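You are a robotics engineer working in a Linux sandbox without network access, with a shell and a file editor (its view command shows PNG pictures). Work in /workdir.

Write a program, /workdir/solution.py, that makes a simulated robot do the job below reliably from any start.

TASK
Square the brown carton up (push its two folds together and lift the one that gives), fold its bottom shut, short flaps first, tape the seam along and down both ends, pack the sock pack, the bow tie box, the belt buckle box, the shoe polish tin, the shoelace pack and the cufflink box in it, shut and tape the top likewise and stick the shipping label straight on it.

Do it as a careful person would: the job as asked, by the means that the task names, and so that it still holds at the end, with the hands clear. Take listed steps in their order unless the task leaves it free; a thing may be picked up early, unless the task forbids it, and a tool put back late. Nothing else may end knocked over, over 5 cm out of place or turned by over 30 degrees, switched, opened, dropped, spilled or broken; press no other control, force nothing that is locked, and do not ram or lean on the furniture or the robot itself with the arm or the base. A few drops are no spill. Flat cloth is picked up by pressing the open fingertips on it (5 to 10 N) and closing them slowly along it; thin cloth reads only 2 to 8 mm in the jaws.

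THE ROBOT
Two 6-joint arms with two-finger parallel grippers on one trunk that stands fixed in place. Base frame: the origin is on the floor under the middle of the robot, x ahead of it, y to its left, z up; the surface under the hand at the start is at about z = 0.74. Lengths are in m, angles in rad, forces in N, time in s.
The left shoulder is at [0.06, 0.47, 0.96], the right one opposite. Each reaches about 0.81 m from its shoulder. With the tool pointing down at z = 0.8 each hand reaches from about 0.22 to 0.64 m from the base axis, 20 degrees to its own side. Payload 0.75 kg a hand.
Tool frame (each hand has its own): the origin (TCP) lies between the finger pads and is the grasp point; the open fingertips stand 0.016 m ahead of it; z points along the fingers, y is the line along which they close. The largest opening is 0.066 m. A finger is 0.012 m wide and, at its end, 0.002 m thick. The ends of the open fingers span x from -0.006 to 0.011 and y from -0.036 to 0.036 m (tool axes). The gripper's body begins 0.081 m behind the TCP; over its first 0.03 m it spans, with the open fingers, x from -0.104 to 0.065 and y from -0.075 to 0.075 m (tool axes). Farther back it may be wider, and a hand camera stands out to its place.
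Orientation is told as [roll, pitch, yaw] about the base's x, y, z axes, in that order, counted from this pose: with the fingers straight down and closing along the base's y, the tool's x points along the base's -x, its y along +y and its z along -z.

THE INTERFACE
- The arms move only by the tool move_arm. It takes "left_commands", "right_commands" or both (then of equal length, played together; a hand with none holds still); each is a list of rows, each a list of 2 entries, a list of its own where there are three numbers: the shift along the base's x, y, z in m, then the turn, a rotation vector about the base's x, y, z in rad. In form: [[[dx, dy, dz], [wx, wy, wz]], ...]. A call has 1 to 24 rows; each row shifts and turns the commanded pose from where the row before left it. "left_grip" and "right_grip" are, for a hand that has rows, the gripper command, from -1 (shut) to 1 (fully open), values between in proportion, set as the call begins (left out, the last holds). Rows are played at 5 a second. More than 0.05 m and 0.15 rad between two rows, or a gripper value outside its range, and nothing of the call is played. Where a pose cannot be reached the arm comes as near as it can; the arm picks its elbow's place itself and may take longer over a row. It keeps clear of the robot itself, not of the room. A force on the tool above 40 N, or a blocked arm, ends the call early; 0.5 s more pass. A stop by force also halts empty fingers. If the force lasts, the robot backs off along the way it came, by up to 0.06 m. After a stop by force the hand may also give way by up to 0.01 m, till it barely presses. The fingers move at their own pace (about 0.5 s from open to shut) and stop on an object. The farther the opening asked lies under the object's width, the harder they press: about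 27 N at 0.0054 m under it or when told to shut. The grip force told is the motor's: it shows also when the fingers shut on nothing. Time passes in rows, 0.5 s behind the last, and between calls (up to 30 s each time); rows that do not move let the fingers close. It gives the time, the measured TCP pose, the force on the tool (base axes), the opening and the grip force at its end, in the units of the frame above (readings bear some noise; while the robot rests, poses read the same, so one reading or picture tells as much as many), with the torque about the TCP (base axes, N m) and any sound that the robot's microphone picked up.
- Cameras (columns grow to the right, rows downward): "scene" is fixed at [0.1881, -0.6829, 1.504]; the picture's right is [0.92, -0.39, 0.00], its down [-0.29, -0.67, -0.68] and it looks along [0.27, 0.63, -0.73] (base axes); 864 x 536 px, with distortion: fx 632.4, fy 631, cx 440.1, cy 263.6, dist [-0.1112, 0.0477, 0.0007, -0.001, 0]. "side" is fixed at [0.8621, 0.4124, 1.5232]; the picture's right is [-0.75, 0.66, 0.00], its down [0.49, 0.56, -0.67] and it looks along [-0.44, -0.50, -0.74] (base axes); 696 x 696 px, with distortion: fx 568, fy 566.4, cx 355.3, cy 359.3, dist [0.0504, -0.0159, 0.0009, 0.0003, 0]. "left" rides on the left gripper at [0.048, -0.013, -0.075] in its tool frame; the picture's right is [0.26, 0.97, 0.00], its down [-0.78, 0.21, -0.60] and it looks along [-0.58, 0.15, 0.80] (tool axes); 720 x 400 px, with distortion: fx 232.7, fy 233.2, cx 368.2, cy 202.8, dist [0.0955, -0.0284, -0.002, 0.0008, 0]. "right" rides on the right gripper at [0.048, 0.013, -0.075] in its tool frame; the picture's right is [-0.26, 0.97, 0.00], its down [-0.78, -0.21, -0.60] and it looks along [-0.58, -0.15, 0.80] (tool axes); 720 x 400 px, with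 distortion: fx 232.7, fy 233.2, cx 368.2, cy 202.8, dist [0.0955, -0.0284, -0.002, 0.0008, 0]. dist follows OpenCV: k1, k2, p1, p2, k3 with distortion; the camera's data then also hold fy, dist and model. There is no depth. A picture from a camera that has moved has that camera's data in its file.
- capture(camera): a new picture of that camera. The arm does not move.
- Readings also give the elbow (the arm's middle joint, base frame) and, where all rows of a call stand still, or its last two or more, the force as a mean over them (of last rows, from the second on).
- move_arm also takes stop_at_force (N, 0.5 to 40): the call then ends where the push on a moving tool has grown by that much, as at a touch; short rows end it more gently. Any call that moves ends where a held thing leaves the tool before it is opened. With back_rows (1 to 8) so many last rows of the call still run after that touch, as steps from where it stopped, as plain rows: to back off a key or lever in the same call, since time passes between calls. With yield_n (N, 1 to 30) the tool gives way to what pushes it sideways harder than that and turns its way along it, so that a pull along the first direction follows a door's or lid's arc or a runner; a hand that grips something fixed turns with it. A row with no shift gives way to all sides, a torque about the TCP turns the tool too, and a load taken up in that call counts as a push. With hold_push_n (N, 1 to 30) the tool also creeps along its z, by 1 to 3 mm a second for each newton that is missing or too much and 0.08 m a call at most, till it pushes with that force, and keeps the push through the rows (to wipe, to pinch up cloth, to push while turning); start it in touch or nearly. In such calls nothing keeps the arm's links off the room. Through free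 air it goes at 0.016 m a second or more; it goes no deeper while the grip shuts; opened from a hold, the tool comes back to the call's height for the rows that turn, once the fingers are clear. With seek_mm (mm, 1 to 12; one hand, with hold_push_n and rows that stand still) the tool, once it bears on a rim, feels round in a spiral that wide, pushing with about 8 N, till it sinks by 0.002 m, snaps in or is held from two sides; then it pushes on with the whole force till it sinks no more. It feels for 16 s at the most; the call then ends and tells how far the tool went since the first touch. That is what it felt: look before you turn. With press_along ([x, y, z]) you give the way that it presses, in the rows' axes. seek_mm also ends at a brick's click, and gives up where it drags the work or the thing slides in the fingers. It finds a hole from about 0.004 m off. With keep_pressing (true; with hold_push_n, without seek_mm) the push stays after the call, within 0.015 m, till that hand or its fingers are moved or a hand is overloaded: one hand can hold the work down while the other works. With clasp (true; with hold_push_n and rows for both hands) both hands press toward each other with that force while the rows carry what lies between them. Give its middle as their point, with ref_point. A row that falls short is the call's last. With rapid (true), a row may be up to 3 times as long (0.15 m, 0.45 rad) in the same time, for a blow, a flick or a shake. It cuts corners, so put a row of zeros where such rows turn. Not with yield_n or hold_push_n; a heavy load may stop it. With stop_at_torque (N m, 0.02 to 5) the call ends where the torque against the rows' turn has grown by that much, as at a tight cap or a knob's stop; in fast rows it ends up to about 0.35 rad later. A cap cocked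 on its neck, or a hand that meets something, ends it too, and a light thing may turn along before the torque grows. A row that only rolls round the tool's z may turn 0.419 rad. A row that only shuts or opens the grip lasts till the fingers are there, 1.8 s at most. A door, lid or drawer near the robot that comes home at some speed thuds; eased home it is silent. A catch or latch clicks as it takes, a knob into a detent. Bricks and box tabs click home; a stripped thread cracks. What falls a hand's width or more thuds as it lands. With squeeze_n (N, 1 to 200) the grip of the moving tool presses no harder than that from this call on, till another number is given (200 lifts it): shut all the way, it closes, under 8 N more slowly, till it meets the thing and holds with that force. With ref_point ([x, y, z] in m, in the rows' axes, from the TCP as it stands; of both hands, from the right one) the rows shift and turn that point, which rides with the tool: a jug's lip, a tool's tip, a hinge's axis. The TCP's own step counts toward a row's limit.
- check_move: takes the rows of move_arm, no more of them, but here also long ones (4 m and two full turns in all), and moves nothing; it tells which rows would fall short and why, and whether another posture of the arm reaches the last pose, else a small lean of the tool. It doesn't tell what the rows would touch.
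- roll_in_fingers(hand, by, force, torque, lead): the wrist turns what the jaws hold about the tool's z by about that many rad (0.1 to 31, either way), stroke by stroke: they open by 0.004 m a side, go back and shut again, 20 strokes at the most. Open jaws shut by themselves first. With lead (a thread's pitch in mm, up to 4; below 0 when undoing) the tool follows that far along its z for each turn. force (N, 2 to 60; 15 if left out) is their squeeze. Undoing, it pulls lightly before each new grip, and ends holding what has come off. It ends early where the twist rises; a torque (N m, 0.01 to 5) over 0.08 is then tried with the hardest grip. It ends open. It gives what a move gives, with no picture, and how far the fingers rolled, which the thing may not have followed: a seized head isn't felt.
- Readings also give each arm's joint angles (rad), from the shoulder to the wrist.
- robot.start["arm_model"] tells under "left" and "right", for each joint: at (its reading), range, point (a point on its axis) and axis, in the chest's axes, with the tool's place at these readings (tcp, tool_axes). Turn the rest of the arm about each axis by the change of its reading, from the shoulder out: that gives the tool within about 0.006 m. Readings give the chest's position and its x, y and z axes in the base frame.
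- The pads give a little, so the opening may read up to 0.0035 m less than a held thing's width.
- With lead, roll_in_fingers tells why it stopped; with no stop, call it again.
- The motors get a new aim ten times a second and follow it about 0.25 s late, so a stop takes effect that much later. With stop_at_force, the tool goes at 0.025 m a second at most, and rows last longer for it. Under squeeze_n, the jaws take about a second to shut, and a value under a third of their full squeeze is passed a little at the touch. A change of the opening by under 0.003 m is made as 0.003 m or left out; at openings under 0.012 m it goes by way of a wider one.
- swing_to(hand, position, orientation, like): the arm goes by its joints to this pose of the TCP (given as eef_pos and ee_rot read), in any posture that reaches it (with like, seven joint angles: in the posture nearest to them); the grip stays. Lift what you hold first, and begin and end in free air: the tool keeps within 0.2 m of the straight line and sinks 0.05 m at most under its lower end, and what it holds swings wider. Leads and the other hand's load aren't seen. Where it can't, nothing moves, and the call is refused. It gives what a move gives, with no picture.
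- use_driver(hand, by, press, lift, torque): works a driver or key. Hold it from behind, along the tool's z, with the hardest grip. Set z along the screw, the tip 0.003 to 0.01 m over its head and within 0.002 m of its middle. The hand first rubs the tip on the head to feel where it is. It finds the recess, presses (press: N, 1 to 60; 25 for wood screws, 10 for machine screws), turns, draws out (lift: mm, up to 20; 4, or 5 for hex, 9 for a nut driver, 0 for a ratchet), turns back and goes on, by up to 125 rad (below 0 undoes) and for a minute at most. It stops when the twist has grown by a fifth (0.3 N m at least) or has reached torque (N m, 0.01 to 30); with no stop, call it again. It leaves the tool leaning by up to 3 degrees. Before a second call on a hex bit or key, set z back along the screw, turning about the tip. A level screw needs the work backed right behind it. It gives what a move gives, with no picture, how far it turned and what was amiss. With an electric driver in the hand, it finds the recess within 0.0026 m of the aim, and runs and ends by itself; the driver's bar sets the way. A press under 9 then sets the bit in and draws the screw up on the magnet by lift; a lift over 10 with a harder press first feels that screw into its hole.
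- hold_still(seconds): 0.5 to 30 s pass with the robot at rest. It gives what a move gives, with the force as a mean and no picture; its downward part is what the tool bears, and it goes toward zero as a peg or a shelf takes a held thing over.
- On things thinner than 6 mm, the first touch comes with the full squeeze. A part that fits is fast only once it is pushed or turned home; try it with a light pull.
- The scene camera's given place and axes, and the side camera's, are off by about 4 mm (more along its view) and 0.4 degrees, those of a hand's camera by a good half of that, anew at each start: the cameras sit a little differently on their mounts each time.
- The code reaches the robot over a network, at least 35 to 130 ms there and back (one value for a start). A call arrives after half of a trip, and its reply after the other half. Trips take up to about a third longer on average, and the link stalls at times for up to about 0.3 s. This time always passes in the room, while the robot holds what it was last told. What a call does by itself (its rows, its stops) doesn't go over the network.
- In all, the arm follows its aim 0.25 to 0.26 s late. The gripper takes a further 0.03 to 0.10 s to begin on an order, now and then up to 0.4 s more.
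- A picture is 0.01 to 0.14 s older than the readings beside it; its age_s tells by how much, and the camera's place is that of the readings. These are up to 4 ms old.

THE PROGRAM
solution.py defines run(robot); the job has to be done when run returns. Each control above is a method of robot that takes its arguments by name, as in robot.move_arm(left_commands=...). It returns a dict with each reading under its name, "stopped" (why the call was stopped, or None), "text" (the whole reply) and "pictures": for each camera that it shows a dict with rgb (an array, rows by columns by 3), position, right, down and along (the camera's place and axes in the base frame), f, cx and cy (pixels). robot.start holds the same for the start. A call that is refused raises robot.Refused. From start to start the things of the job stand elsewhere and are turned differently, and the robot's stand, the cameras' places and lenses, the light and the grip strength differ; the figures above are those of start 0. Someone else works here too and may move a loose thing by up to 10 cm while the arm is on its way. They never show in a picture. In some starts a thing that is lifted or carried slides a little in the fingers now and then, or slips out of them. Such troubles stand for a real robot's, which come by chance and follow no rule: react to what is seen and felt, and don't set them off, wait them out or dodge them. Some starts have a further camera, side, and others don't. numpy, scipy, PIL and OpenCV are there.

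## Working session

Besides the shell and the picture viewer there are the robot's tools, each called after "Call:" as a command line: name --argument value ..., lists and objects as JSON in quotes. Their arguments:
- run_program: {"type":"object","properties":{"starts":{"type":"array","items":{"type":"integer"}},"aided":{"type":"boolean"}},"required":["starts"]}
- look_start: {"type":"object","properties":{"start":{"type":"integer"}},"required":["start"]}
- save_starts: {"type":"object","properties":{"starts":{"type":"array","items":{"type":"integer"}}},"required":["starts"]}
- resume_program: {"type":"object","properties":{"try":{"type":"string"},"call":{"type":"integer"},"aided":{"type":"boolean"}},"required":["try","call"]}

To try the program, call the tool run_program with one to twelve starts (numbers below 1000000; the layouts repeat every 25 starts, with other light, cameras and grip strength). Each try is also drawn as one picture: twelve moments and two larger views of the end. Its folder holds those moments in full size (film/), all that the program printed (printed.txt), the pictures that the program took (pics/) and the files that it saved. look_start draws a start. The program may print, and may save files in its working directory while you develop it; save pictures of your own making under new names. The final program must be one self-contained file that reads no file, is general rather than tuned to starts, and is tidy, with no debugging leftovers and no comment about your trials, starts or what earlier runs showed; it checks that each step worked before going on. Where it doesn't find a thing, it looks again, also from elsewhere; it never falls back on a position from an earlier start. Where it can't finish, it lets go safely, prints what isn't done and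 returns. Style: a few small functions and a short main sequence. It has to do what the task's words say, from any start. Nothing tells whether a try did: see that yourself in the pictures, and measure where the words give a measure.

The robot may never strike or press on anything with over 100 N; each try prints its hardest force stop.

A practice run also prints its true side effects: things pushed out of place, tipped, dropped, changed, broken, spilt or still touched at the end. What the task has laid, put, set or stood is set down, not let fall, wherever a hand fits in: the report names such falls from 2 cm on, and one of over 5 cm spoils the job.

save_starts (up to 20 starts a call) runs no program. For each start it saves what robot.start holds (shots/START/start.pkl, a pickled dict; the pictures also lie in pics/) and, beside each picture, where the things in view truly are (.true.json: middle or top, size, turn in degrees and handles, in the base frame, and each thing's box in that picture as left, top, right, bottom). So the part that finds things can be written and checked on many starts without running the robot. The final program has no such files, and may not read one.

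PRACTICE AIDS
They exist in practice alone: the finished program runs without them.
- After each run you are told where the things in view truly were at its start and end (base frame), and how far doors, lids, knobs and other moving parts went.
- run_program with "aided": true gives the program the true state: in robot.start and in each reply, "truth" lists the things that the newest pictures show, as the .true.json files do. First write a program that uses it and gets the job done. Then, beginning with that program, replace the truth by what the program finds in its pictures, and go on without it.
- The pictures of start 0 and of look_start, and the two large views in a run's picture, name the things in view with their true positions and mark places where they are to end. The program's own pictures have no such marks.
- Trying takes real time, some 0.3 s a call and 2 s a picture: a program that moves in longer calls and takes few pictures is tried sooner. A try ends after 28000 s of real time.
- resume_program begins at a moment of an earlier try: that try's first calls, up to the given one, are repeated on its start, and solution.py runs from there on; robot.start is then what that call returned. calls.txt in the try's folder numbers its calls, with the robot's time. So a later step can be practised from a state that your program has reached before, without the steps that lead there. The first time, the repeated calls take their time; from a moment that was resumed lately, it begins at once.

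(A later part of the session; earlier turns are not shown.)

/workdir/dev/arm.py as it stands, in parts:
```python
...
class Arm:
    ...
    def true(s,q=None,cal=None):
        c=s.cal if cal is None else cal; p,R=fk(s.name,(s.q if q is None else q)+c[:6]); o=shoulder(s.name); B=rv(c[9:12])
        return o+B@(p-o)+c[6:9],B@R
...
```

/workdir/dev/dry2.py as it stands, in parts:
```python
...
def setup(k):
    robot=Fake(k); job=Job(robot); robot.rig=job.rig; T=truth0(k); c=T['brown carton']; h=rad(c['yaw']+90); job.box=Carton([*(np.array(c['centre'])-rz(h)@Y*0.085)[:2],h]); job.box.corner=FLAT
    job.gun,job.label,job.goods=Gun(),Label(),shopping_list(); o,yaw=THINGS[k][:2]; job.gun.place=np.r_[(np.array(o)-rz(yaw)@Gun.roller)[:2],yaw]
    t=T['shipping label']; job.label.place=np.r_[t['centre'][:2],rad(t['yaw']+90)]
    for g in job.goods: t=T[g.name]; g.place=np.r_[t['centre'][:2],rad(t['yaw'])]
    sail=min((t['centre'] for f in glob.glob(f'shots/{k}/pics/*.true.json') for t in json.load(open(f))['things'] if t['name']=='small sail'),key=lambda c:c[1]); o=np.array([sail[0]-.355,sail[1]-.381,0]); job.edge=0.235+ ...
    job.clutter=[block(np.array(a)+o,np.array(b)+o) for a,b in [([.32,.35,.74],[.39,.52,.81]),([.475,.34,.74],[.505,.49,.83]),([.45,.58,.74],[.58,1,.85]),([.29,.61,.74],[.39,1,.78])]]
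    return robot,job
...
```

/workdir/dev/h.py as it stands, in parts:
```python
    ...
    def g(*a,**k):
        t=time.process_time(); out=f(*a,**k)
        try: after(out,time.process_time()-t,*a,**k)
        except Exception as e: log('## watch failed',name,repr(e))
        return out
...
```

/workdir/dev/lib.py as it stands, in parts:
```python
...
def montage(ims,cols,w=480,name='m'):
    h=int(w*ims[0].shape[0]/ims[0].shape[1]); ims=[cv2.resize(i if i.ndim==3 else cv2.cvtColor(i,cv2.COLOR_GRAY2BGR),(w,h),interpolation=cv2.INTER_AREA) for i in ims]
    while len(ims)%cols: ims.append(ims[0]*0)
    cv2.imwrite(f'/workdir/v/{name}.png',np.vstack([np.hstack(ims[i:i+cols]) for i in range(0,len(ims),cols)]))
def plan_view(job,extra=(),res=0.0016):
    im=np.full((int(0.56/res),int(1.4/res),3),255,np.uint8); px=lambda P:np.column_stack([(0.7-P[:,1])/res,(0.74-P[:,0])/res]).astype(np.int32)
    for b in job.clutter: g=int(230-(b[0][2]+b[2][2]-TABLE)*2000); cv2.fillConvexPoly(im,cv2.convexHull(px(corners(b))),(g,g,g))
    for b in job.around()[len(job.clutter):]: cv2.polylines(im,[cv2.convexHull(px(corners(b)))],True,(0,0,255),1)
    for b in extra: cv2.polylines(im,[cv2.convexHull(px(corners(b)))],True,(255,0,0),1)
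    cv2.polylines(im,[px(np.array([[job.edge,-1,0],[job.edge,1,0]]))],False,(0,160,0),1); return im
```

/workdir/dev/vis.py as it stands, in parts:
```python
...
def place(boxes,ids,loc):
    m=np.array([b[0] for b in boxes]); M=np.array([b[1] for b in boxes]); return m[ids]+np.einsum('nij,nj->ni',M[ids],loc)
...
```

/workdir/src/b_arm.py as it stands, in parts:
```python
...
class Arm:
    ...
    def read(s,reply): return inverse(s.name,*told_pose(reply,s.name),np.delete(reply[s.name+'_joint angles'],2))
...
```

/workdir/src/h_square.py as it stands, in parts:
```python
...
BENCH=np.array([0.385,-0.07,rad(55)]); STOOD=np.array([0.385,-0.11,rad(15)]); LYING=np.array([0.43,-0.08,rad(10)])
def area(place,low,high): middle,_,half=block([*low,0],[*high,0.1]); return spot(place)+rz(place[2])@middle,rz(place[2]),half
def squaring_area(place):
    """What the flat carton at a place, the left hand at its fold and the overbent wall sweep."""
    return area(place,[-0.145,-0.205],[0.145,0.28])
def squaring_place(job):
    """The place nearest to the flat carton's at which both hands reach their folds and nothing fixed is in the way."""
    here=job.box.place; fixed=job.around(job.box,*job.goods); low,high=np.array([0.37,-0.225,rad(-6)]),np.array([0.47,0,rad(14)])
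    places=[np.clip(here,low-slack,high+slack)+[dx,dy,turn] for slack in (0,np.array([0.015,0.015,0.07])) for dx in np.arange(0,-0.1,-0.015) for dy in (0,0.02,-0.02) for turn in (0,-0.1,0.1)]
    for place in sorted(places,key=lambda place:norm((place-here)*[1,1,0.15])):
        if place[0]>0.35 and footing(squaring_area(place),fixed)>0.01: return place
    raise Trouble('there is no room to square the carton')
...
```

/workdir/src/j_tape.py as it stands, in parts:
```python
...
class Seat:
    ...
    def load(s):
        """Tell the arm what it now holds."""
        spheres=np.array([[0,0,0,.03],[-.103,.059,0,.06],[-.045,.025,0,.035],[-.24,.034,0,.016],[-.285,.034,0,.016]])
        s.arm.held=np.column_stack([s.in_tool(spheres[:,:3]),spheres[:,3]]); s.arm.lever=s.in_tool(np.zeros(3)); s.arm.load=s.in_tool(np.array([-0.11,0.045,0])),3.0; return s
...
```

```bash
cd /workdir; cat src/j_*.py src/k_*.py src/z_*.py; cat mk; cat dev/h.py dev/h2.py dev/fake.py dev/dry2.py dev/lib.py
```

```text
SECTION='Taping'
ROLLER=0.011; END=LONG/2+BOARD
class Seat:
    """How the gun sits in the right hand: turned about the line of the jaws, and slid along and across its handle.
    Points of the held gun are given from the middle of its roller."""
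    def __init__(s,arm,slip=(0,0,0)):
        s.slip=np.array(slip); s.grip=np.array([-0.188+slip[1],0.034,-0.003+slip[2]]); s.M=ry(-rad(37)-slip[0])@DOWN@rz(np.pi); s.arm=arm
    def hand(s,p,G): return p+G@s.grip,G@s.M
    def in_tool(s,points): return (points-s.grip)@s.M
    def load(s):
        """Tell the arm what it now holds."""
        spheres=np.array([[0,0,0,.03],[-.103,.059,0,.06],[-.045,.025,0,.035],[-.24,.034,0,.016],[-.285,.034,0,.016]])
        s.arm.held=np.column_stack([s.in_tool(spheres[:,:3]),spheres[:,3]]); s.arm.lever=s.in_tool(np.zeros(3)); s.arm.load=s.in_tool(np.array([-0.11,0.045,0])),3.0; return s
    def over(s,box,along,height,lean):
        """Hand pose that puts the roller there in the seam's plane, with the handle leant forward by some degrees."""
        return s.hand(*box.at(np.array([0,along,height+BOARD/2]),rx(-rad(lean))@np.column_stack([-Z,-Y,-X])))
def measure_seat(rig):
    views=[rig.shoot(name) for name in ('scene',*SIDE)]; p,M=rig.at(rig.right); parts=Gun.parts+[(ORANGE,[drum(Gun.roller,ROLLER+0.001,0.024)])]
    def model(slip):
        seat=Seat(rig.right,slip); return [(paint,[p+seat.in_tool(points-Gun.roller)@M.T for points in hulls]) for paint,hulls in parts]
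    slip,share=match(views,model,[(turn,0,0) for turn in np.arange(-0.2,0.6,0.1)],[0.05,0.003,0.003])
    if share<0.3 or rig.width(rig.right)<0.012: raise Trouble('the tape gun has slipped from the hand')
    return Seat(rig.right,slip).load()
def gun_way(arm,gun,place,heights):
    """Poses that hold the lying gun by its handle, nose up above the table, and the joints for the first of them."""
    p,K=gun.frame(place); p,M=Seat(arm).hand(p+K@gun.roller,K)
    for turn in rad([0,4,-4,7,-7,10,-10,14,-14]):
        way=[(p+Z*height,rz(turn)@rv(-4.5*max(height,0)*K@Y)@M) for height in heights]
        try: return way,posture(arm,way,lambda path:np.abs(path[:,[3,5]]).max()<2.92 and path[:,4].min()>0.16)
        except Unreachable: continue
    raise Unreachable('the tape gun is out of reach')
def take_gun(job):
    rig=job.rig; right=rig.right; gun=job.gun
    for _ in range(4):
        travel(rig,right,gun_way(right,gun,gun.place,(0.06,0,0.08))[1],job.around(),0.6)
        if job.look_for(gun,right)>0.015: continue
        way,_=gun_way(right,gun,gun.place,(0.06,0,0.08)); rig.go(0.01,right=way[1]); rig.settle(right)
        if 0.015<rig.grip(right,-1)<0.026 and Seat(right).load() and rig.go(0.012,right=way[2]) and rig.width(right)>0.015: return
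        right.let_go(); rig.grip(right,0.6); rig.go(right=way[0])
    raise Trouble('the tape gun could not be picked up')
def put_gun(job):
    rig=job.rig; right=rig.right; Seat(right).load(); way,q=gun_way(right,job.gun,job.home,(0.09,0.004,-0.002,0.06))
    travel(rig,right,q,job.around(job.gun)); rig.go(0.012,right=way[1]); right.let_go(); rig.go(0.01,right=way[2]); rig.grip(right,0.6); rig.go(right=way[3])
    job.gun.place=job.home; job.look_for(job.gun,right)
def hold_pose(box,astride,height=0):
    """The left hand's pose that holds the long flaps down: astride the seam near its end, or beside the tape."""
    point,M=([0,0.08,0],tool([0,-1,-1],X)) if astride else ([0.045,0,0],attitude(170,-0.45,-0.35))
    return box.at(*poke(point+Z*(height+BOARD/2),Z,M))
def hold_down(job,astride):
    rig=job.rig; box=job.box; top=0.075 if astride else 0.04; travel(rig,rig.left,[hold_pose(box,astride,top),hold_pose(box,astride)],job.around(job.gun),1 if astride else -1)
    rig.servo(left=[(hold_pose(box,astride,height),-Z*astride*np.interp(height,[0,0.04,0.055],[11,7,0])) for height in np.arange(top-0.02,0,-0.015)])
    rig.servo(left=[(hold_pose(box,astride),-14*Z,Z)]*2); box.flaps[::2]=90
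def lay_tape(job):
    """Roll one strip up the far end wall, along the seam and down the near end wall, and snap it off there."""
    rig=job.rig; left,right=rig.left,rig.right; box=job.box; ahead=rz(box.place[2])@Y; seat=Seat(right)
    def at(*where): return seat.over(box,*where)
    def roll(astride,*steps): return rig.servo(right=steps,left=[(hold_pose(box,astride),-14*Z-0.8*ahead*(ahead@step[1]),Z) for step in steps])
    travel(rig,right,[at(-END-0.03,0.03,-8),at(-END-0.03,-0.06,-8),at(-END,ROLLER,-8),at(0,ROLLER,0),at(END,ROLLER,63),at(END+0.03,-0.06,63)],job.around(job.gun))
    seat=measure_seat(rig); rig.steer(right=[at(-END-0.03,-0.02,-8),at(-END-0.03,-0.058,-8),at(-END-0.02,-0.058,-8)]); shut=rig.width(right)
    for reach in np.arange(-END-0.016,-END+0.03,0.004):
        roll(True,(at(reach,-0.058,-8),np.interp(reach+END,[-0.012,0],[0,4])*ahead))
        if rig.width(right)-shut>0.00025: break
    roll(True,*[(at(reach+0.001*k,height,-8),np.interp(height,[0,0.012],[4,0])*ahead) for k,height in enumerate(np.linspace(-0.047,0.019,7))])
    right.relax(); roll(True,*[(at(reach+0.011,0.019,-8),NO_PUSH)]*2); right.relax()
    roll(True,*[(at(along,ROLLER,np.interp(along,[-0.12,0],[-8,0])),-6*Z,Z) for along in np.r_[reach+0.011,np.linspace(reach+0.011,0.03,9)]])
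    left.relax(); rig.go(left=hold_pose(box,True,0.05)); job.park(left)
    rig.servo(right=[(at(along,ROLLER,np.interp(along,[0.04,0.115],[0,63])),-5*Z,Z) for along in np.linspace(0.045,END-0.008,6)])
    hold_down(job,False); right.bias=np.zeros(6)
    roll(False,(at(END+0.002,ROLLER,63),-3*Z),(at(END+0.012,0.008,63),NO_PUSH),(at(END+0.017,-0.004,63),NO_PUSH)); right.bias=np.zeros(6)
    roll(False,*[(at(END+ROLLER,height,63),-6*ahead,ahead) for height in (-0.004,-0.006,-0.018,-0.031,-0.044,-0.058)])
    right.relax(); left.push=-14*Z; p,M=at(END+0.04,-0.055,63); rig.go(0.012,left=left.pose(),right=(p,M)); rig.go(right=(p+rz(box.place[2])@[-0.11,0.01,0.02],M))
    left.relax(); rig.go(left=hold_pose(box,False,0.05)); job.park(left)
def tape_gaps(job):
    """How much of the seam and of the two end walls below it shows no tape."""
    rig=job.rig; box=job.box; views=[]
    for arm,end,stands in ((rig.left,1,[(0.17,0,0.17,0),(0.1,0.08,0.2,0)]),(rig.right,-1,[(0.06,-0.17,0.17,0),(0.14,-0.1,0.2,0)])):
        views+=look(rig,arm,box.at(np.array([0,end*END,-0.01]))[0],stands,job.around()); job.park(arm)
    return 0
def tape(job):
    job.home=job.gun.place
    for _ in range(3):
        hold_down(job,True); job.look_at_box(2,2,['right']); take_gun(job); job.home=job.gun.place; lay_tape(job); put_gun(job); job.look_at_box(2,10)
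        if tape_gaps(job)<0.01: return
    raise Trouble('the tape does not cover the seam and both ends')
SECTION='The label'
PINCH=0.014; BESIDE=0.042
def label_grasp(label,spin,flip,pitch,back=0,lift=0):
    """The left hand's pose at the label's free end, or some way back from it."""
    p,K=label.frame(); M=K@ry(pitch)@rz(spin)@tool(X,flip*Z); return p+K@[PINCH-label.size[0]/2-back,0,label.height+lift]-M@TIP,M
def label_lay(box,spin,flip,slope,back=0):
    """The left hand's pose while the label's far end rests in its place beside the seam and the label has that slope."""
    free=(Label.size[0]-PINCH)*0.985; M=rz(-np.pi/2)@ry(rad(31)/np.cos(spin)**0.5)@rz(spin)@tool(X,flip*Z)
    tip=np.array([BESIDE,free*np.cos(rad(slope))-Label.size[0]/2+back,BOARD/2+0.003+free*np.sin(rad(slope))+0.3*back]); return box.at(tip-M@TIP,M)
def take_label(job):
    """Draw the label off its feeder; returns the spin and the flip of the grasp."""
    rig=job.rig; left=rig.left; label=job.label
    for _ in range(4):
        job.park(left); label.find(look(rig,left,spot(label.place,label.height),SPYING,job.around()),job.box.boards()); stacked=stack(job.around(label))
        def way(*grip): return [label_grasp(label,*grip,*step) for step in ((0.04,0),(0.02,0),(0,0),(0.01,0.002),(0.04,0.012),(0.07,0.06),(0.08,0.12))]
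        def merit(grip): return min(room_for(left,pose,stacked,-0.3) for pose in way(*grip)[::2])-0.01*abs(grip[0])-0.01*grip[2]
        grip=max([(spin,flip,pitch) for spin in rad(np.arange(-60,61,15)) for flip in (1,-1) for pitch in rad([18,28,38])],key=merit)
        if merit(grip)<-0.015: raise Trouble('there is no room to take the label')
        poses=way(*grip); travel(rig,left,poses,job.around(),-0.3); rig.settle(left); rig.steer(left=poses[1:3]); rig.settle(left); rig.grip(left,-1); rig.go(0.01,left=poses[3:])
        left.held=np.array([[0,0,0.05,0.045],[0,-0.02*grip[1],0.09,0.045]]); rig.shoot('left'); rig.shoot('scene')
        return grip[:2]
def dab_pose(box,x,y,height=0): return box.at(*poke(np.array([BESIDE+x,y,BOARD/2+height]),Z,attitude(0,0.55,0.15)))
def dab(job,x,y):
    """Press the right fingertips on the label at a point given from its middle."""
    rig=job.rig; rig.right.push=NO_PUSH; rig.go(right=up(rig.right.pose(),0.012)); rig.steer(right=[dab_pose(job.box,x,y,0.01)])
    rig.right.push=-7*Z; rig.go(right=[dab_pose(job.box,x,y)]*3)
def stick_label(job):
    rig=job.rig; left,right=rig.left,rig.right; box=job.box; grip=take_label(job); way=[label_lay(box,*grip,slope) for slope in (42,32,22,12,7)]
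    travel(rig,left,[up(way[0],0.03)]+way,job.around(job.label)); rig.settle(left); rig.steer(left=way); left.let_go()
    travel(rig,right,[dab_pose(box,0,-0.045,0.04),dab_pose(box,0,-0.045),dab_pose(box,0,0.05)],job.around(job.label),-1); dab(job,0,-0.045); dab(job,0,-0.02)
    rig.grip(left,-0.75); left.relax(); rig.go(0.005,left=[label_lay(box,*grip,7,0.06),up(label_lay(box,*grip,7,0.06),0.04)]); job.park(left)
    for y in np.linspace(-0.046,0.046,5):
        for x in (-0.024,0,0.024): dab(job,x,y)
    right.relax(); rig.go(right=up(right.pose(),0.05)); job.look_at_box(1,1)
STEPS=[('find the things',survey),('make room',make_room),('square the carton',square),('stand it on its top flaps',upright),('set it up',set_up),
       ('fold its bottom shut',shut_flaps),('tape its bottom',tape),('lay it down',lay_down),('stand it on its bottom',upright),('set it up',set_up),
       ('pack the goods',pack),('fold its top shut',shut_flaps),('tape its top',tape),('stick the label on',stick_label)]
#!/bin/bash
# mk [STOP] [RUN STEP]: dev build
cd /workdir; R=None; [ -n "$2" ] && R="('$2',$3)"
{ cat src/*.py; echo "RESUME=$R; STOP=${1:-99}"; cat dev/h.py; } > solution.py; python3 -m py_compile solution.py
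# ---- dev harness
import sys, os, pickle, json, glob, time, traceback
LOG=open('log.txt','w'); np.set_printoptions(precision=3,suppress=True,linewidth=220); deg=np.degrees
def log(*a): print(*a,file=LOG); LOG.flush()
TRUTH={}; FRESH={}; COUNT=[0]; _call=Rig.call
def _logged(s,name,**kw):
    try: r=_call(s,name,**kw)
    except s.robot.Refused as e: COUNT[0]+=1; log(COUNT[0],'!! refused',name,str(e)[:150]); raise
    COUNT[0]+=1
    for t in r.get('truth',[]): TRUTH[t['name']]=t; FRESH[t['name']]=COUNT[0]
    for h,a in s.arms.items():
        if h+'_commands' in kw or kw.get('hand')==h:
            q=a.read(r); p,M=a.pose(q); p0,M0=a.pose()
            log(COUNT[0],name[0],h[0],'at',p,'err',np.round((p-p0)*1000).astype(int),'rot',np.round(turn_of(M@M0.T)*1000).astype(int),'push',np.round(a.push,1),'w',r[h+'_width'],'q',np.round(q,2),'F',r[h+'_force'])
    extra=[l for l in r['text'].split('\n') if l and not l.startswith(('left_','right_','chest','clock','left joints allow','right joints allow','stops so far'))]
    if extra and extra!=['heard: rip']: log('   !!',COUNT[0],str(extra)[:200])
    return r
Rig.call=_logged
def now(n): return TRUTH[n] if n in TRUTH and COUNT[0]-FRESH[n]<25 else None
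def true_box():
    f=lambda *ns:' '.join(('%.0f'%now('brown carton '+n)['now'] if now('brown carton '+n) else '.') for n in ns); c=now('brown carton'); W=('front','left','back','right')
    return f"{c and (c['centre'],c['yaw'],c['tilt'])} wall {f('right wall')} bot {f(*[w+' bottom flap' for w in W])} top {f(*[w+' top flap' for w in W])}"
def watch(name,after,owner=None):
    f=getattr(owner,name) if owner else globals().get(name)
    if f is None: return
    def g(*a,**k):
        t=time.process_time(); out=f(*a,**k)
        try: after(out,time.process_time()-t,*a,**k)
        except Exception as e: log('## watch failed',name,repr(e))
        return out
    setattr(owner,name,g) if owner else globals().__setitem__(name,g)
SHARE=[0]
watch('fit_outline',lambda out,t,*a:SHARE.__setitem__(0,out[1]))
def box_error(box):
    c=now('brown carton')
    if not c: return ''
    m=min((b[0] for b in box.boards()[::6]),key=lambda m:norm(m-c['centre'])); return f"ERR {np.round((m-c['centre'])*1000).astype(int)} {wrap(deg(box.place[2])-c['yaw']-90,180):.1f}"
watch('find',lambda out,t,box,views,*a:log('##',COUNT[0],'box',out,f'{SHARE[0]:.2f} {t:.0f}s',box.place[:2],f'{deg(box.place[2]):.1f} c{deg(box.corner):.0f}',np.round(box.flaps).astype(int),box_error(box),'|',true_box()),Carton)
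watch('calibrate',lambda out,t,rig,box,views:log('##',COUNT[0],'cal',out,f'{SHARE[0]:.2f} {t:.0f}s n={len(views)}',box.place,box_error(box),'\n',*[f'{np.round(e*1000).astype(int)}\n' for e in (rig.left.errors,rig.right.errors,rig.scene_errors)]))
if os.path.exists('/workdir/dev/h2.py'): exec(open('/workdir/dev/h2.py').read())
class Pickler(pickle.Pickler):
    def persistent_id(s,o):
        if isinstance(o,type) and o.__name__ in globals() and globals()[o.__name__] is o and o.__name__!='Rotation': return o.__name__
class Unpickler(pickle.Unpickler):
    def persistent_load(s,n): return globals()[n]
def checkpoint(job,k):
    rig=job.rig; robot,reply=rig.robot,rig.reply; rig.robot=None; rig.reply={a:b for a,b in reply.items() if a!='pictures'}; views=job.__dict__.pop('views',None)
    with open(f'ck_{k}.pkl','wb') as f: Pickler(f).dump((COUNT[0],job,TRUTH,FRESH))
    rig.robot,rig.reply=robot,reply
def restore(run,k):
    with open(sorted(glob.glob(f'/workdir/runs/{run}*/ck_{k}.pkl'))[0],'rb') as f: COUNT[0],job,T,F=Unpickler(f).load()
    TRUTH.update(T); FRESH.update(F); return job
_shoot=Rig.shoot; SHOTS=[]
def _kept(s,name):
    r=s.robot.capture(camera=name); COUNT[0]+=1; log(COUNT[0],'capture',name); c=r['pictures'][name]
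    for t in r.get('truth',[]): TRUTH[t['name']]=t; FRESH[t['name']]=COUNT[0]
    with open('shots.pkl','ab') as f: pickle.dump((COUNT[0],name,{k:w for k,w in s.reply.items() if k not in('pictures','text','truth')},{k:w for k,w in c.items() if k!='rgb'},int(c['rgb'][::7,::7].sum()),r.get('truth',[])),f)
    return View(s,name,c)
Rig.shoot=_kept
def run(robot):
    first=0
    if RESUME: job=restore(*RESUME); job.rig.robot=robot; first=RESUME[1]
    else: job=Job(robot)
    t0=time.time()
    for k in range(first,min(len(STEPS),STOP)):
        name,step=STEPS[k]; checkpoint(job,k); log('## STEP',k,name,'at call',COUNT[0],f'{time.time()-t0:.0f}s')
        try: step(job)
        except Exception as e:
            log('## FAILED',k,name,repr(e),'\n',''.join(traceback.format_exc().splitlines(True)[-14:])); print('FAILED',k,name,repr(e)); checkpoint(job,'fail')
            if 'dry' in os.getcwd(): raise
            for n in ('scene','left','right'): job.rig.shoot(n)
            return
    checkpoint(job,k+1); log('## END at call',COUNT[0],f'{time.time()-t0:.0f}s'); print('done',k)
def thing_error(s):
    t=TRUTH.get({'tape gun':'blue tape gun','label':'shipping label'}.get(s.name,s.name))
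    if not t or s.place is None: return ''
    p,K=s.frame(); yaw=t['yaw']
    if s.name=='tape gun': p=p+K@[-0.041,-0.008,0]; period=360
    elif s.name=='label': yaw+=90; period=180
    else: period=1e-3 if s.round else 90 if s.size[0]<0.06 else 180
    return f"ERR {np.round((p-t['centre'])[:2]*1000).astype(int)} {wrap(deg(s.place[2])-yaw,period):.0f}"
watch('match',lambda out,t,*a:SHARE.__setitem__(0,out[1]))
watch('find',lambda out,t,s,views,*a:log('##',COUNT[0],s.name,out,f'{SHARE[0]:.2f} {t:.1f}s',s.place,thing_error(s)),Thing)
exec(open('/workdir/dev/lib.py').read())
class Fake(Start):
    """ideal robot; pictures are blank"""
    def __init__(s,k):
        Start.__init__(s,k); s.q={h:np.delete(s.start[h+'_joint angles'],2) for h in SIDE}; s.cmd={h:told_pose(s.start,h) for h in SIDE}; s.w={h:0.066 for h in SIDE}; s.n=0; s.thing={h:0 for h in SIDE}
    def reply(s):
        r={'stopped':None,'text':'','clock':0}; s.n+=1
        for h in SIDE:
            q=s.rig.arms[h].q; p,M=chain(h,q)[:2]; r.update({h+'_eef_pos':p,h+'_ee_rot':Rotation.from_matrix(M@DOWN.T).as_euler('xyz'),h+'_joint angles':np.insert(q,2,0),h+'_width':max(s.w[h],s.thing[h]),h+'_force':[0,0,0]})
        return r
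    def move_arm(s,**kw):
        for h in SIDE:
            if h+'_grip' in kw: s.w[h]=0.033*(kw[h+'_grip']+1)
        return s.reply()
    def swing_to(s,**kw): return s.reply()
    def hold_still(s,**kw): return s.reply()
    def capture(s,camera): r={}; c=dict(s.start['pictures'][camera]); c['rgb']=c['rgb'][:40,:40]; r['pictures']={camera:c}; return r
Rig.shoot=_shoot
"""whole job with an ideal robot and perfect sight on the layouts given"""
exec(open('/workdir/dev/fake.py').read())
import warnings
THINGS=pickle.load(open('/workdir/dev/guns.pkl','rb'))
def setup(k):
    robot=Fake(k); job=Job(robot); robot.rig=job.rig; T=truth0(k); c=T['brown carton']; h=rad(c['yaw']+90); job.box=Carton([*(np.array(c['centre'])-rz(h)@Y*0.085)[:2],h]); job.box.corner=FLAT
    job.gun,job.label,job.goods=Gun(),Label(),shopping_list(); o,yaw=THINGS[k][:2]; job.gun.place=np.r_[(np.array(o)-rz(yaw)@Gun.roller)[:2],yaw]
    t=T['shipping label']; job.label.place=np.r_[t['centre'][:2],rad(t['yaw']+90)]
    for g in job.goods: t=T[g.name]; g.place=np.r_[t['centre'][:2],rad(t['yaw'])]
    sail=min((t['centre'] for f in glob.glob(f'shots/{k}/pics/*.true.json') for t in json.load(open(f))['things'] if t['name']=='small sail'),key=lambda c:c[1]); o=np.array([sail[0]-.355,sail[1]-.381,0]); job.edge=0.235+o[0]
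    job.clutter=[block(np.array(a)+o,np.array(b)+o) for a,b in [([.32,.35,.74],[.39,.52,.81]),([.475,.34,.74],[.505,.49,.83]),([.45,.58,.74],[.58,1,.85]),([.29,.61,.74],[.39,1,.78])]]
    return robot,job
class Blank:
    def __init__(s,name): s.name=name
def ideal(robot,job):
    global measure_seat,holding,slide,tape_gaps
    Rig.shoot=lambda s,name:Blank(name); Carton.find=lambda s,*a:True; Thing.find=lambda s,*a:True; measure_seat=lambda rig:Seat(rig.right,(0.15,-0.005,0)).load(); holding=lambda *a:True
    def width(s,arm):
        f=sys._getframe(1); names=[f.f_code.co_name,f.f_back.f_code.co_name]
        if 'lay_tape' in names: robot.pry=getattr(robot,'pry',0)+0.00006; return 0.02+robot.pry
        return 0.02 if 'take_gun' in names else 0.002
    Rig.width=width
    def slide2(rig,arm,start,goal,solids):
        ok=slide0(rig,arm,start,goal,solids); NOTES.append('slide' if arm.name=='left' else 'drag')
        if ok and arm.name=='right':
            b=job.box; c=spot(b.place,0.011); e=start-c; other=c-e; u=unit(goal-other); b.place=np.r_[(goal-u*0.135)[:2]-(goal-start)[:2]/2,wrap(np.arctan2(-u[0],u[1]),np.pi)]
        return ok
    slide=slide2
slide0=slide; NOTES=[]; fp0=free_place
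def free_place(*a): NOTES.append('aside'); return fp0(*a)
if __name__=='__main__':
    last=int(os.environ.get('LAST',99))
    for k in map(int,sys.argv[1:] or range(25)):
        robot,job=setup(k); ideal(robot,job); NOTES.clear(); t=time.time(); out='ok'; job.park()
        for n,(name,step) in list(enumerate(STEPS))[1:last+1]:
            try: step(job)
            except Trouble as e: out=f'{n} {name}: {e} @'+'>'.join(f.name for f in traceback.extract_tb(e.__traceback__)[1:5]); break
            if n==1: cv2.imwrite(f'/tmp/off/plan{k}.png',plan_view(job,[squaring_area(job.box.place),area(BENCH,[-0.12,-0.155],[0.12,0.155])]))
        print(k,out,{n:NOTES.count(n) for n in set(NOTES)},robot.n,f'{time.time()-t:.0f}s',flush=True)
import glob,os,json,pickle,sys
os.makedirs('/tmp/off',exist_ok=True); os.chdir('/tmp/off')
for f in sorted(glob.glob('/workdir/src/*.py')): exec(compile(open(f).read(),f,'exec'))
RESUME=None; exec(open('/workdir/dev/h.py').read()); os.chdir('/workdir')
class Start:
    class Refused(Exception): pass
    def __init__(s,k): s.start=pickle.load(open(f'/workdir/shots/{k}/start.pkl','rb'))
def truth0(k):
    T={}
    for f in glob.glob(f'/workdir/shots/{k}/pics/*.true.json'):
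        for t in json.load(open(f))['things']: T[t['name']]=t
    return T
def shots(run):
    """[(call,name,reply,picture,truth)] of a run"""
    d=sorted(glob.glob(f'/workdir/runs/{run}*'))[-1]; out=[]; f=open(d+'/shots.pkl','rb'); pics={}
    for p in sorted(glob.glob(d+'/pics/*.png')): pics.setdefault(p.split('_')[-1][:-4],[]).append(p)
    while True:
        try: out.append(pickle.load(f))
        except EOFError: break
    for name in pics:
        mine=[s for s in out if s[1]==name]
        for s,p in zip(mine[::-1],pics[name][::-1]): s[3]['file']=p
    return out
def view_of(rig,s):
    rig.reply=s[2]; rgb=cv2.imread(s[3]['file'])[:,:,::-1].copy(); assert int(rgb[::7,::7].sum())==s[4],s[3]['file']; v=View(rig,s[1],dict(s[3],rgb=rgb)); v.rgb=rgb; v.call=s[0]; return v
def sketch(v,hulls,im=None,col=(0,255,0)):
    im=(255*(v.rgb[:,:,::-1]/255.)**0.8).astype(np.uint8).copy() if im is None else im
    for P in hulls:
        if ((P-v.position)@v.axes[:,2]).min()>0.01: cv2.polylines(im,[cv2.convexHull((np.clip(v.project(P),-2000,2000)*16).astype(np.int32))],True,col,1,cv2.LINE_AA,4)
    return im
def montage(ims,cols,w=480,name='m'):
    h=int(w*ims[0].shape[0]/ims[0].shape[1]); ims=[cv2.resize(i if i.ndim==3 else cv2.cvtColor(i,cv2.COLOR_GRAY2BGR),(w,h),interpolation=cv2.INTER_AREA) for i in ims]
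    while len(ims)%cols: ims.append(ims[0]*0)
    cv2.imwrite(f'/workdir/v/{name}.png',np.vstack([np.hstack(ims[i:i+cols]) for i in range(0,len(ims),cols)]))
def plan_view(job,extra=(),res=0.0016):
    im=np.full((int(0.56/res),int(1.4/res),3),255,np.uint8); px=lambda P:np.column_stack([(0.7-P[:,1])/res,(0.74-P[:,0])/res]).astype(np.int32)
    for b in job.clutter: g=int(230-(b[0][2]+b[2][2]-TABLE)*2000); cv2.fillConvexPoly(im,cv2.convexHull(px(corners(b))),(g,g,g))
    for b in job.around()[len(job.clutter):]: cv2.polylines(im,[cv2.convexHull(px(corners(b)))],True,(0,0,255),1)
    for b in extra: cv2.polylines(im,[cv2.convexHull(px(corners(b)))],True,(255,0,0),1)
    cv2.polylines(im,[px(np.array([[job.edge,-1,0],[job.edge,1,0]]))],False,(0,160,0),1); return im
```

```bash
cd /workdir; (LAST=1 python3 dev/dry2.py 0 1 2 3 4 5 6 7 8 9 10 11 12 > /tmp/d1.txt 2>&1 &  LAST=1 python3 dev/dry2.py 13 14 15 16 17 18 19 20 21 22 23 24 > /tmp/d2.txt 2>&1; wait); cat /tmp/d1.txt /tmp/d2.txt
cat > dev/pl0.py <<'E'
exec(open('/workdir/dev/dry2.py').read().split("if __name__")[0])
ims=[]
for k in map(int,sys.argv[1:]):
    robot,job=setup(k)
    try: goal=squaring_place(job); ex=[squaring_area(goal)]
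    except Trouble: ex=[]
    im=plan_view(job,ex+[area(BENCH,[-0.12,-0.155],[0.12,0.155]),area(LYING,[-0.16,-0.15],[0.09,0.15])]); cv2.putText(im,str(k),(5,25),0,0.9,(0,0,0),2); ims.append(im[:,100:-20])
montage(ims,3,560)
E
python3 dev/pl0.py 24 0 1 2 3 4 5 6 7 8 9 10
```

```text
0 ok {'drag': 2, 'slide': 1, 'aside': 4} 97 1s
1 ok {'drag': 2, 'aside': 2} 53 1s
2 ok {'drag': 1, 'aside': 5} 85 2s
Traceback (most recent call last):
  File "/workdir/dev/dry2.py", line 34, in <module>
    robot,job=setup(k); ideal(robot,job); NOTES.clear(); t=time.time(); out='ok'; job.park()
              ~~~~~^^^
  File "/workdir/dev/dry2.py", line 10, in setup
    sail=min((t['centre'] for f in glob.glob(f'shots/{k}/pics/*.true.json') for t in json.load(open(f))['things'] if t['name']=='small sail'),key=lambda c:c[1]); o=np.array([sail[0]-.355,sail[1]-.381,0]); job.edge=0.235+o[0]
ValueError: min() iterable argument is empty
Traceback (most recent call last):
  File "/workdir/dev/dry2.py", line 34, in <module>
    robot,job=setup(k); ideal(robot,job); NOTES.clear(); t=time.time(); out='ok'; job.park()
              ~~~~~^^^
  File "/workdir/dev/dry2.py", line 10, in setup
    sail=min((t['centre'] for f in glob.glob(f'shots/{k}/pics/*.true.json') for t in json.load(open(f))['things'] if t['name']=='small sail'),key=lambda c:c[1]); o=np.array([sail[0]-.355,sail[1]-.381,0]); job.edge=0.235+o[0]
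ValueError: min() iterable argument is emptyTraceback (most recent call last):
  File "/workdir/dev/pl0.py", line 4, in <module>
    robot,job=setup(k)
              ~~~~~^^^
  File "<string>", line 10, in setup
ValueError: min() iterable argument is empty
```

View /workdir/v/m.png

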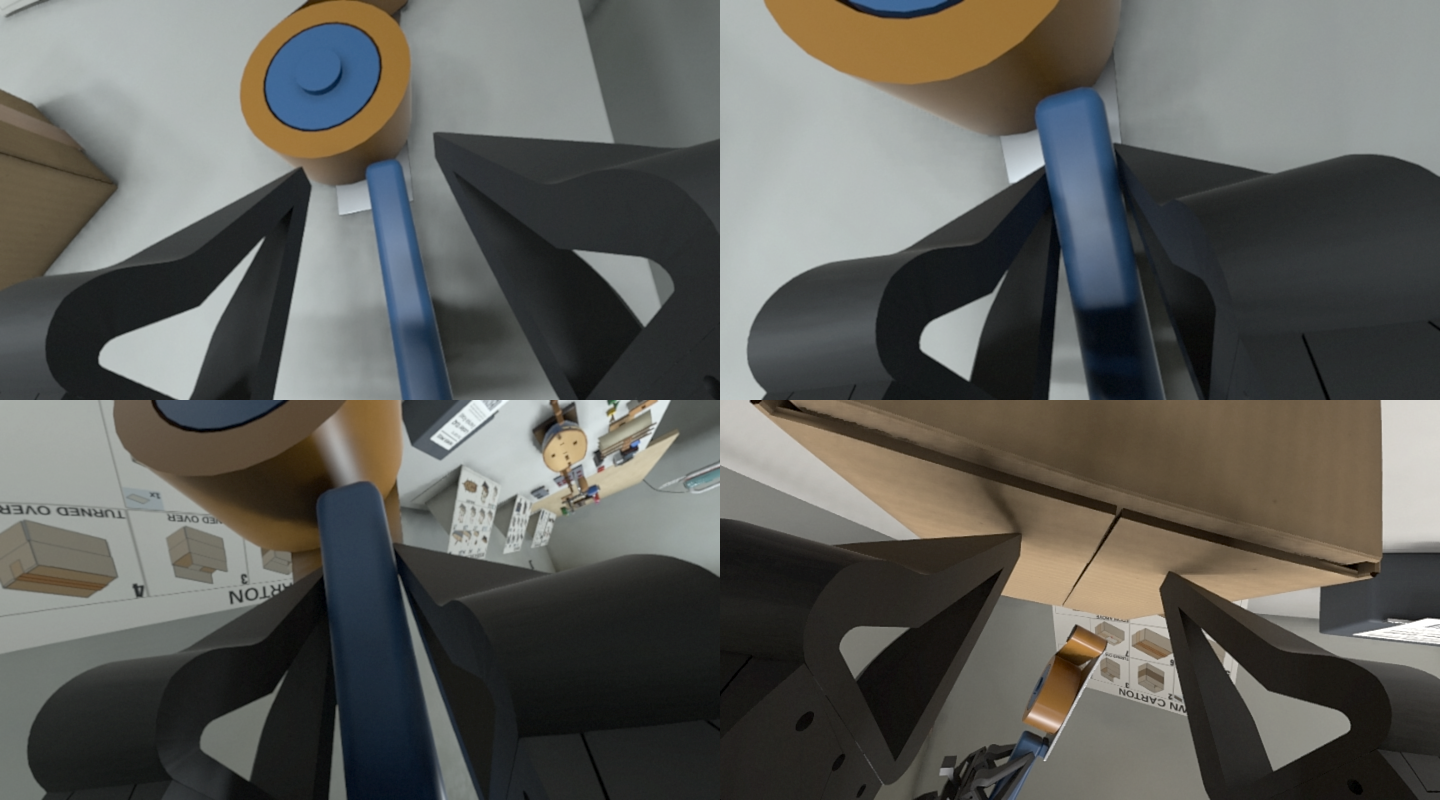

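```bash
cd /workdir; cat > /tmp/x.py <<'E'
exec(open('/workdir/dev/lib.py').read())
import collections
A={}
for k in range(25):
    T={}
    for f in glob.glob(f'/workdir/shots/{k}/pics/*.true.json'):
        for t in json.load(open(f))['things']: T.setdefault(t['name'],set()).add(tuple(t['centre']))
    A[k]=T
names=collections.Counter(n for T in A.values() for n in T)
print([(n,c) for n,c in names.most_common() if 'carton' not in n])
for k in (24,0,3,13):
    print(k,[(n,sorted(v,key=lambda c:c[1])[0]) for n,v in A[k].items() if 'carton' not in n and min(c[1] for c in v)<0.6][:30])
E
python3 /tmp/x.py
```

```text
Traceback (most recent call last):
  File "/tmp/x.py", line 7, in <module>
    for t in json.load(open(f))['things']: T.setdefault(t['name'],set()).add(tuple(t['centre']))
                                                                                   ~^^^^^^^^^^
KeyError: 'centre'
```

```bash
cd /workdir; sed -i "s/T.setdefault(t\['name'\],set()).add(tuple(t\['centre'\]))/('centre' in t) and T.setdefault(t['name'],set()).add(tuple(t['centre']))/" /tmp/x.py; python3 /tmp/x.py
```

```text
[('sock pack', 25), ('bow tie box', 25), ('belt buckle box', 25), ('shoe polish tin', 25), ('shoelace pack', 25), ('cufflink box', 25), ('shipping label', 25), ('small sail', 18), ('topmast', 9), ('sail stand', 6), ('lifeboat', 2), ('ship hull', 1)]
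24 [('sock pack', (0.289, 0.184, 0.759)), ('bow tie box', (0.507, 0.162, 0.753)), ('belt buckle box', (0.39, 0.277, 0.752)), ('shoe polish tin', (0.467, 0.264, 0.751)), ('shoelace pack', (0.601, 0.116, 0.75)), ('cufflink box', (0.305, 0.275, 0.755)), ('shipping label', (0.59, 0.225, 0.815)), ('small sail', (0.355, 0.381, 0.779)), ('topmast', (0.49, 0.355, 0.783))]
0 [('sock pack', (0.342, 0.129, 0.759)), ('bow tie box', (0.44, 0.12, 0.753)), ('belt buckle box', (0.43, 0.212, 0.752)), ('shoe polish tin', (0.523, 0.225, 0.751)), ('shoelace pack', (0.51, 0.088, 0.75)), ('cufflink box', (0.63, 0.07, 0.755)), ('shipping label', (0.64, 0.175, 0.815)), ('small sail', (0.405, 0.332, 0.779))]
3 [('sock pack', (0.296, 0.029, 0.759)), ('bow tie box', (0.373, 0.067, 0.753)), ('belt buckle box', (0.377, 0.177, 0.752)), ('shoe polish tin', (0.49, 0.178, 0.751)), ('shoelace pack', (0.503, 0.055, 0.75)), ('cufflink box', (0.297, 0.187, 0.755)), ('shipping label', (0.628, 0.096, 0.815))]
13 [('sock pack', (0.282, 0.067, 0.759)), ('bow tie box', (0.387, 0.084, 0.753)), ('belt buckle box', (0.398, 0.194, 0.752)), ('shoe polish tin', (0.498, 0.154, 0.751)), ('shoelace pack', (0.515, 0.02, 0.75)), ('cufflink box', (0.315, 0.19, 0.755)), ('shipping label', (0.618, 0.166, 0.815))]
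```

```bash
cd /workdir; python3 - <<'E'
s=open('dev/dry2.py').read()
s=s.replace("if t['name']=='small sail'),key=lambda c:c[1]);","if t['name']=='small sail'),key=lambda c:c[1],default=(0.355,max(g.place[1] for g in job.goods)+0.13));")
open('dev/dry2.py','w').write(s)
E
cat > dry <<'E'
#!/bin/bash
# dry [LAST]: all layouts
cd /workdir; export LAST=${1:-99}
python3 dev/dry2.py 0 1 2 3 4 5 6 7 8 9 10 11 12 > /tmp/d1.txt 2>&1 &  python3 dev/dry2.py 13 14 15 16 17 18 19 20 21 22 23 24 > /tmp/d2.txt 2>&1; wait; cat /tmp/d1.txt /tmp/d2.txt
E
chmod +x dry; ./dry 1; python3 dev/pl0.py 24 0 1 2 3 4 5 6 7 8 9 10
```

```text
0 ok {'drag': 2, 'aside': 4, 'slide': 1} 97 1s
1 ok {'aside': 2, 'drag': 2} 53 1s
2 ok {'aside': 5, 'drag': 1} 85 1s
3 ok {'aside': 3} 41 1s
4 ok {'aside': 4} 56 1s
5 ok {'aside': 3} 42 1s
6 ok {'aside': 2, 'drag': 1} 47 1s
7 1 make room: there is no room to grasp the shoelace pack @make_room>clear>take>free_up {'aside': 4} 41 1s
8 ok {'aside': 3, 'drag': 2} 68 1s
9 1 make room: there is no room to put the bow tie box aside @make_room>clear>free_place>free_place {'aside': 2} 15 0s
10 ok {'drag': 2, 'aside': 3, 'slide': 1} 82 1s
11 ok {'aside': 2, 'drag': 2} 54 1s
12 ok {'aside': 3} 42 1s
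13 ok {'aside': 3, 'slide': 1, 'drag': 1} 68 1s
14 ok {'aside': 3, 'drag': 2} 71 1s
15 ok {'aside': 2} 29 0s
16 ok {'aside': 3, 'drag': 2} 65 1s
17 ok {'aside': 3} 45 1s
18 ok {'aside': 2, 'drag': 1} 44 1s
19 ok {'aside': 4, 'drag': 2} 85 1s
20 ok {'aside': 2, 'slide': 1, 'drag': 2} 62 1s
21 ok {'aside': 3, 'slide': 1, 'drag': 2} 78 1s
22 ok {'aside': 3, 'drag': 2} 69 1s
23 ok {'aside': 3, 'drag': 2} 68 1s
24 1 make room: there is no room to grasp the shoelace pack @make_room>clear>take>free_up {'aside': 1} 4 0s
```

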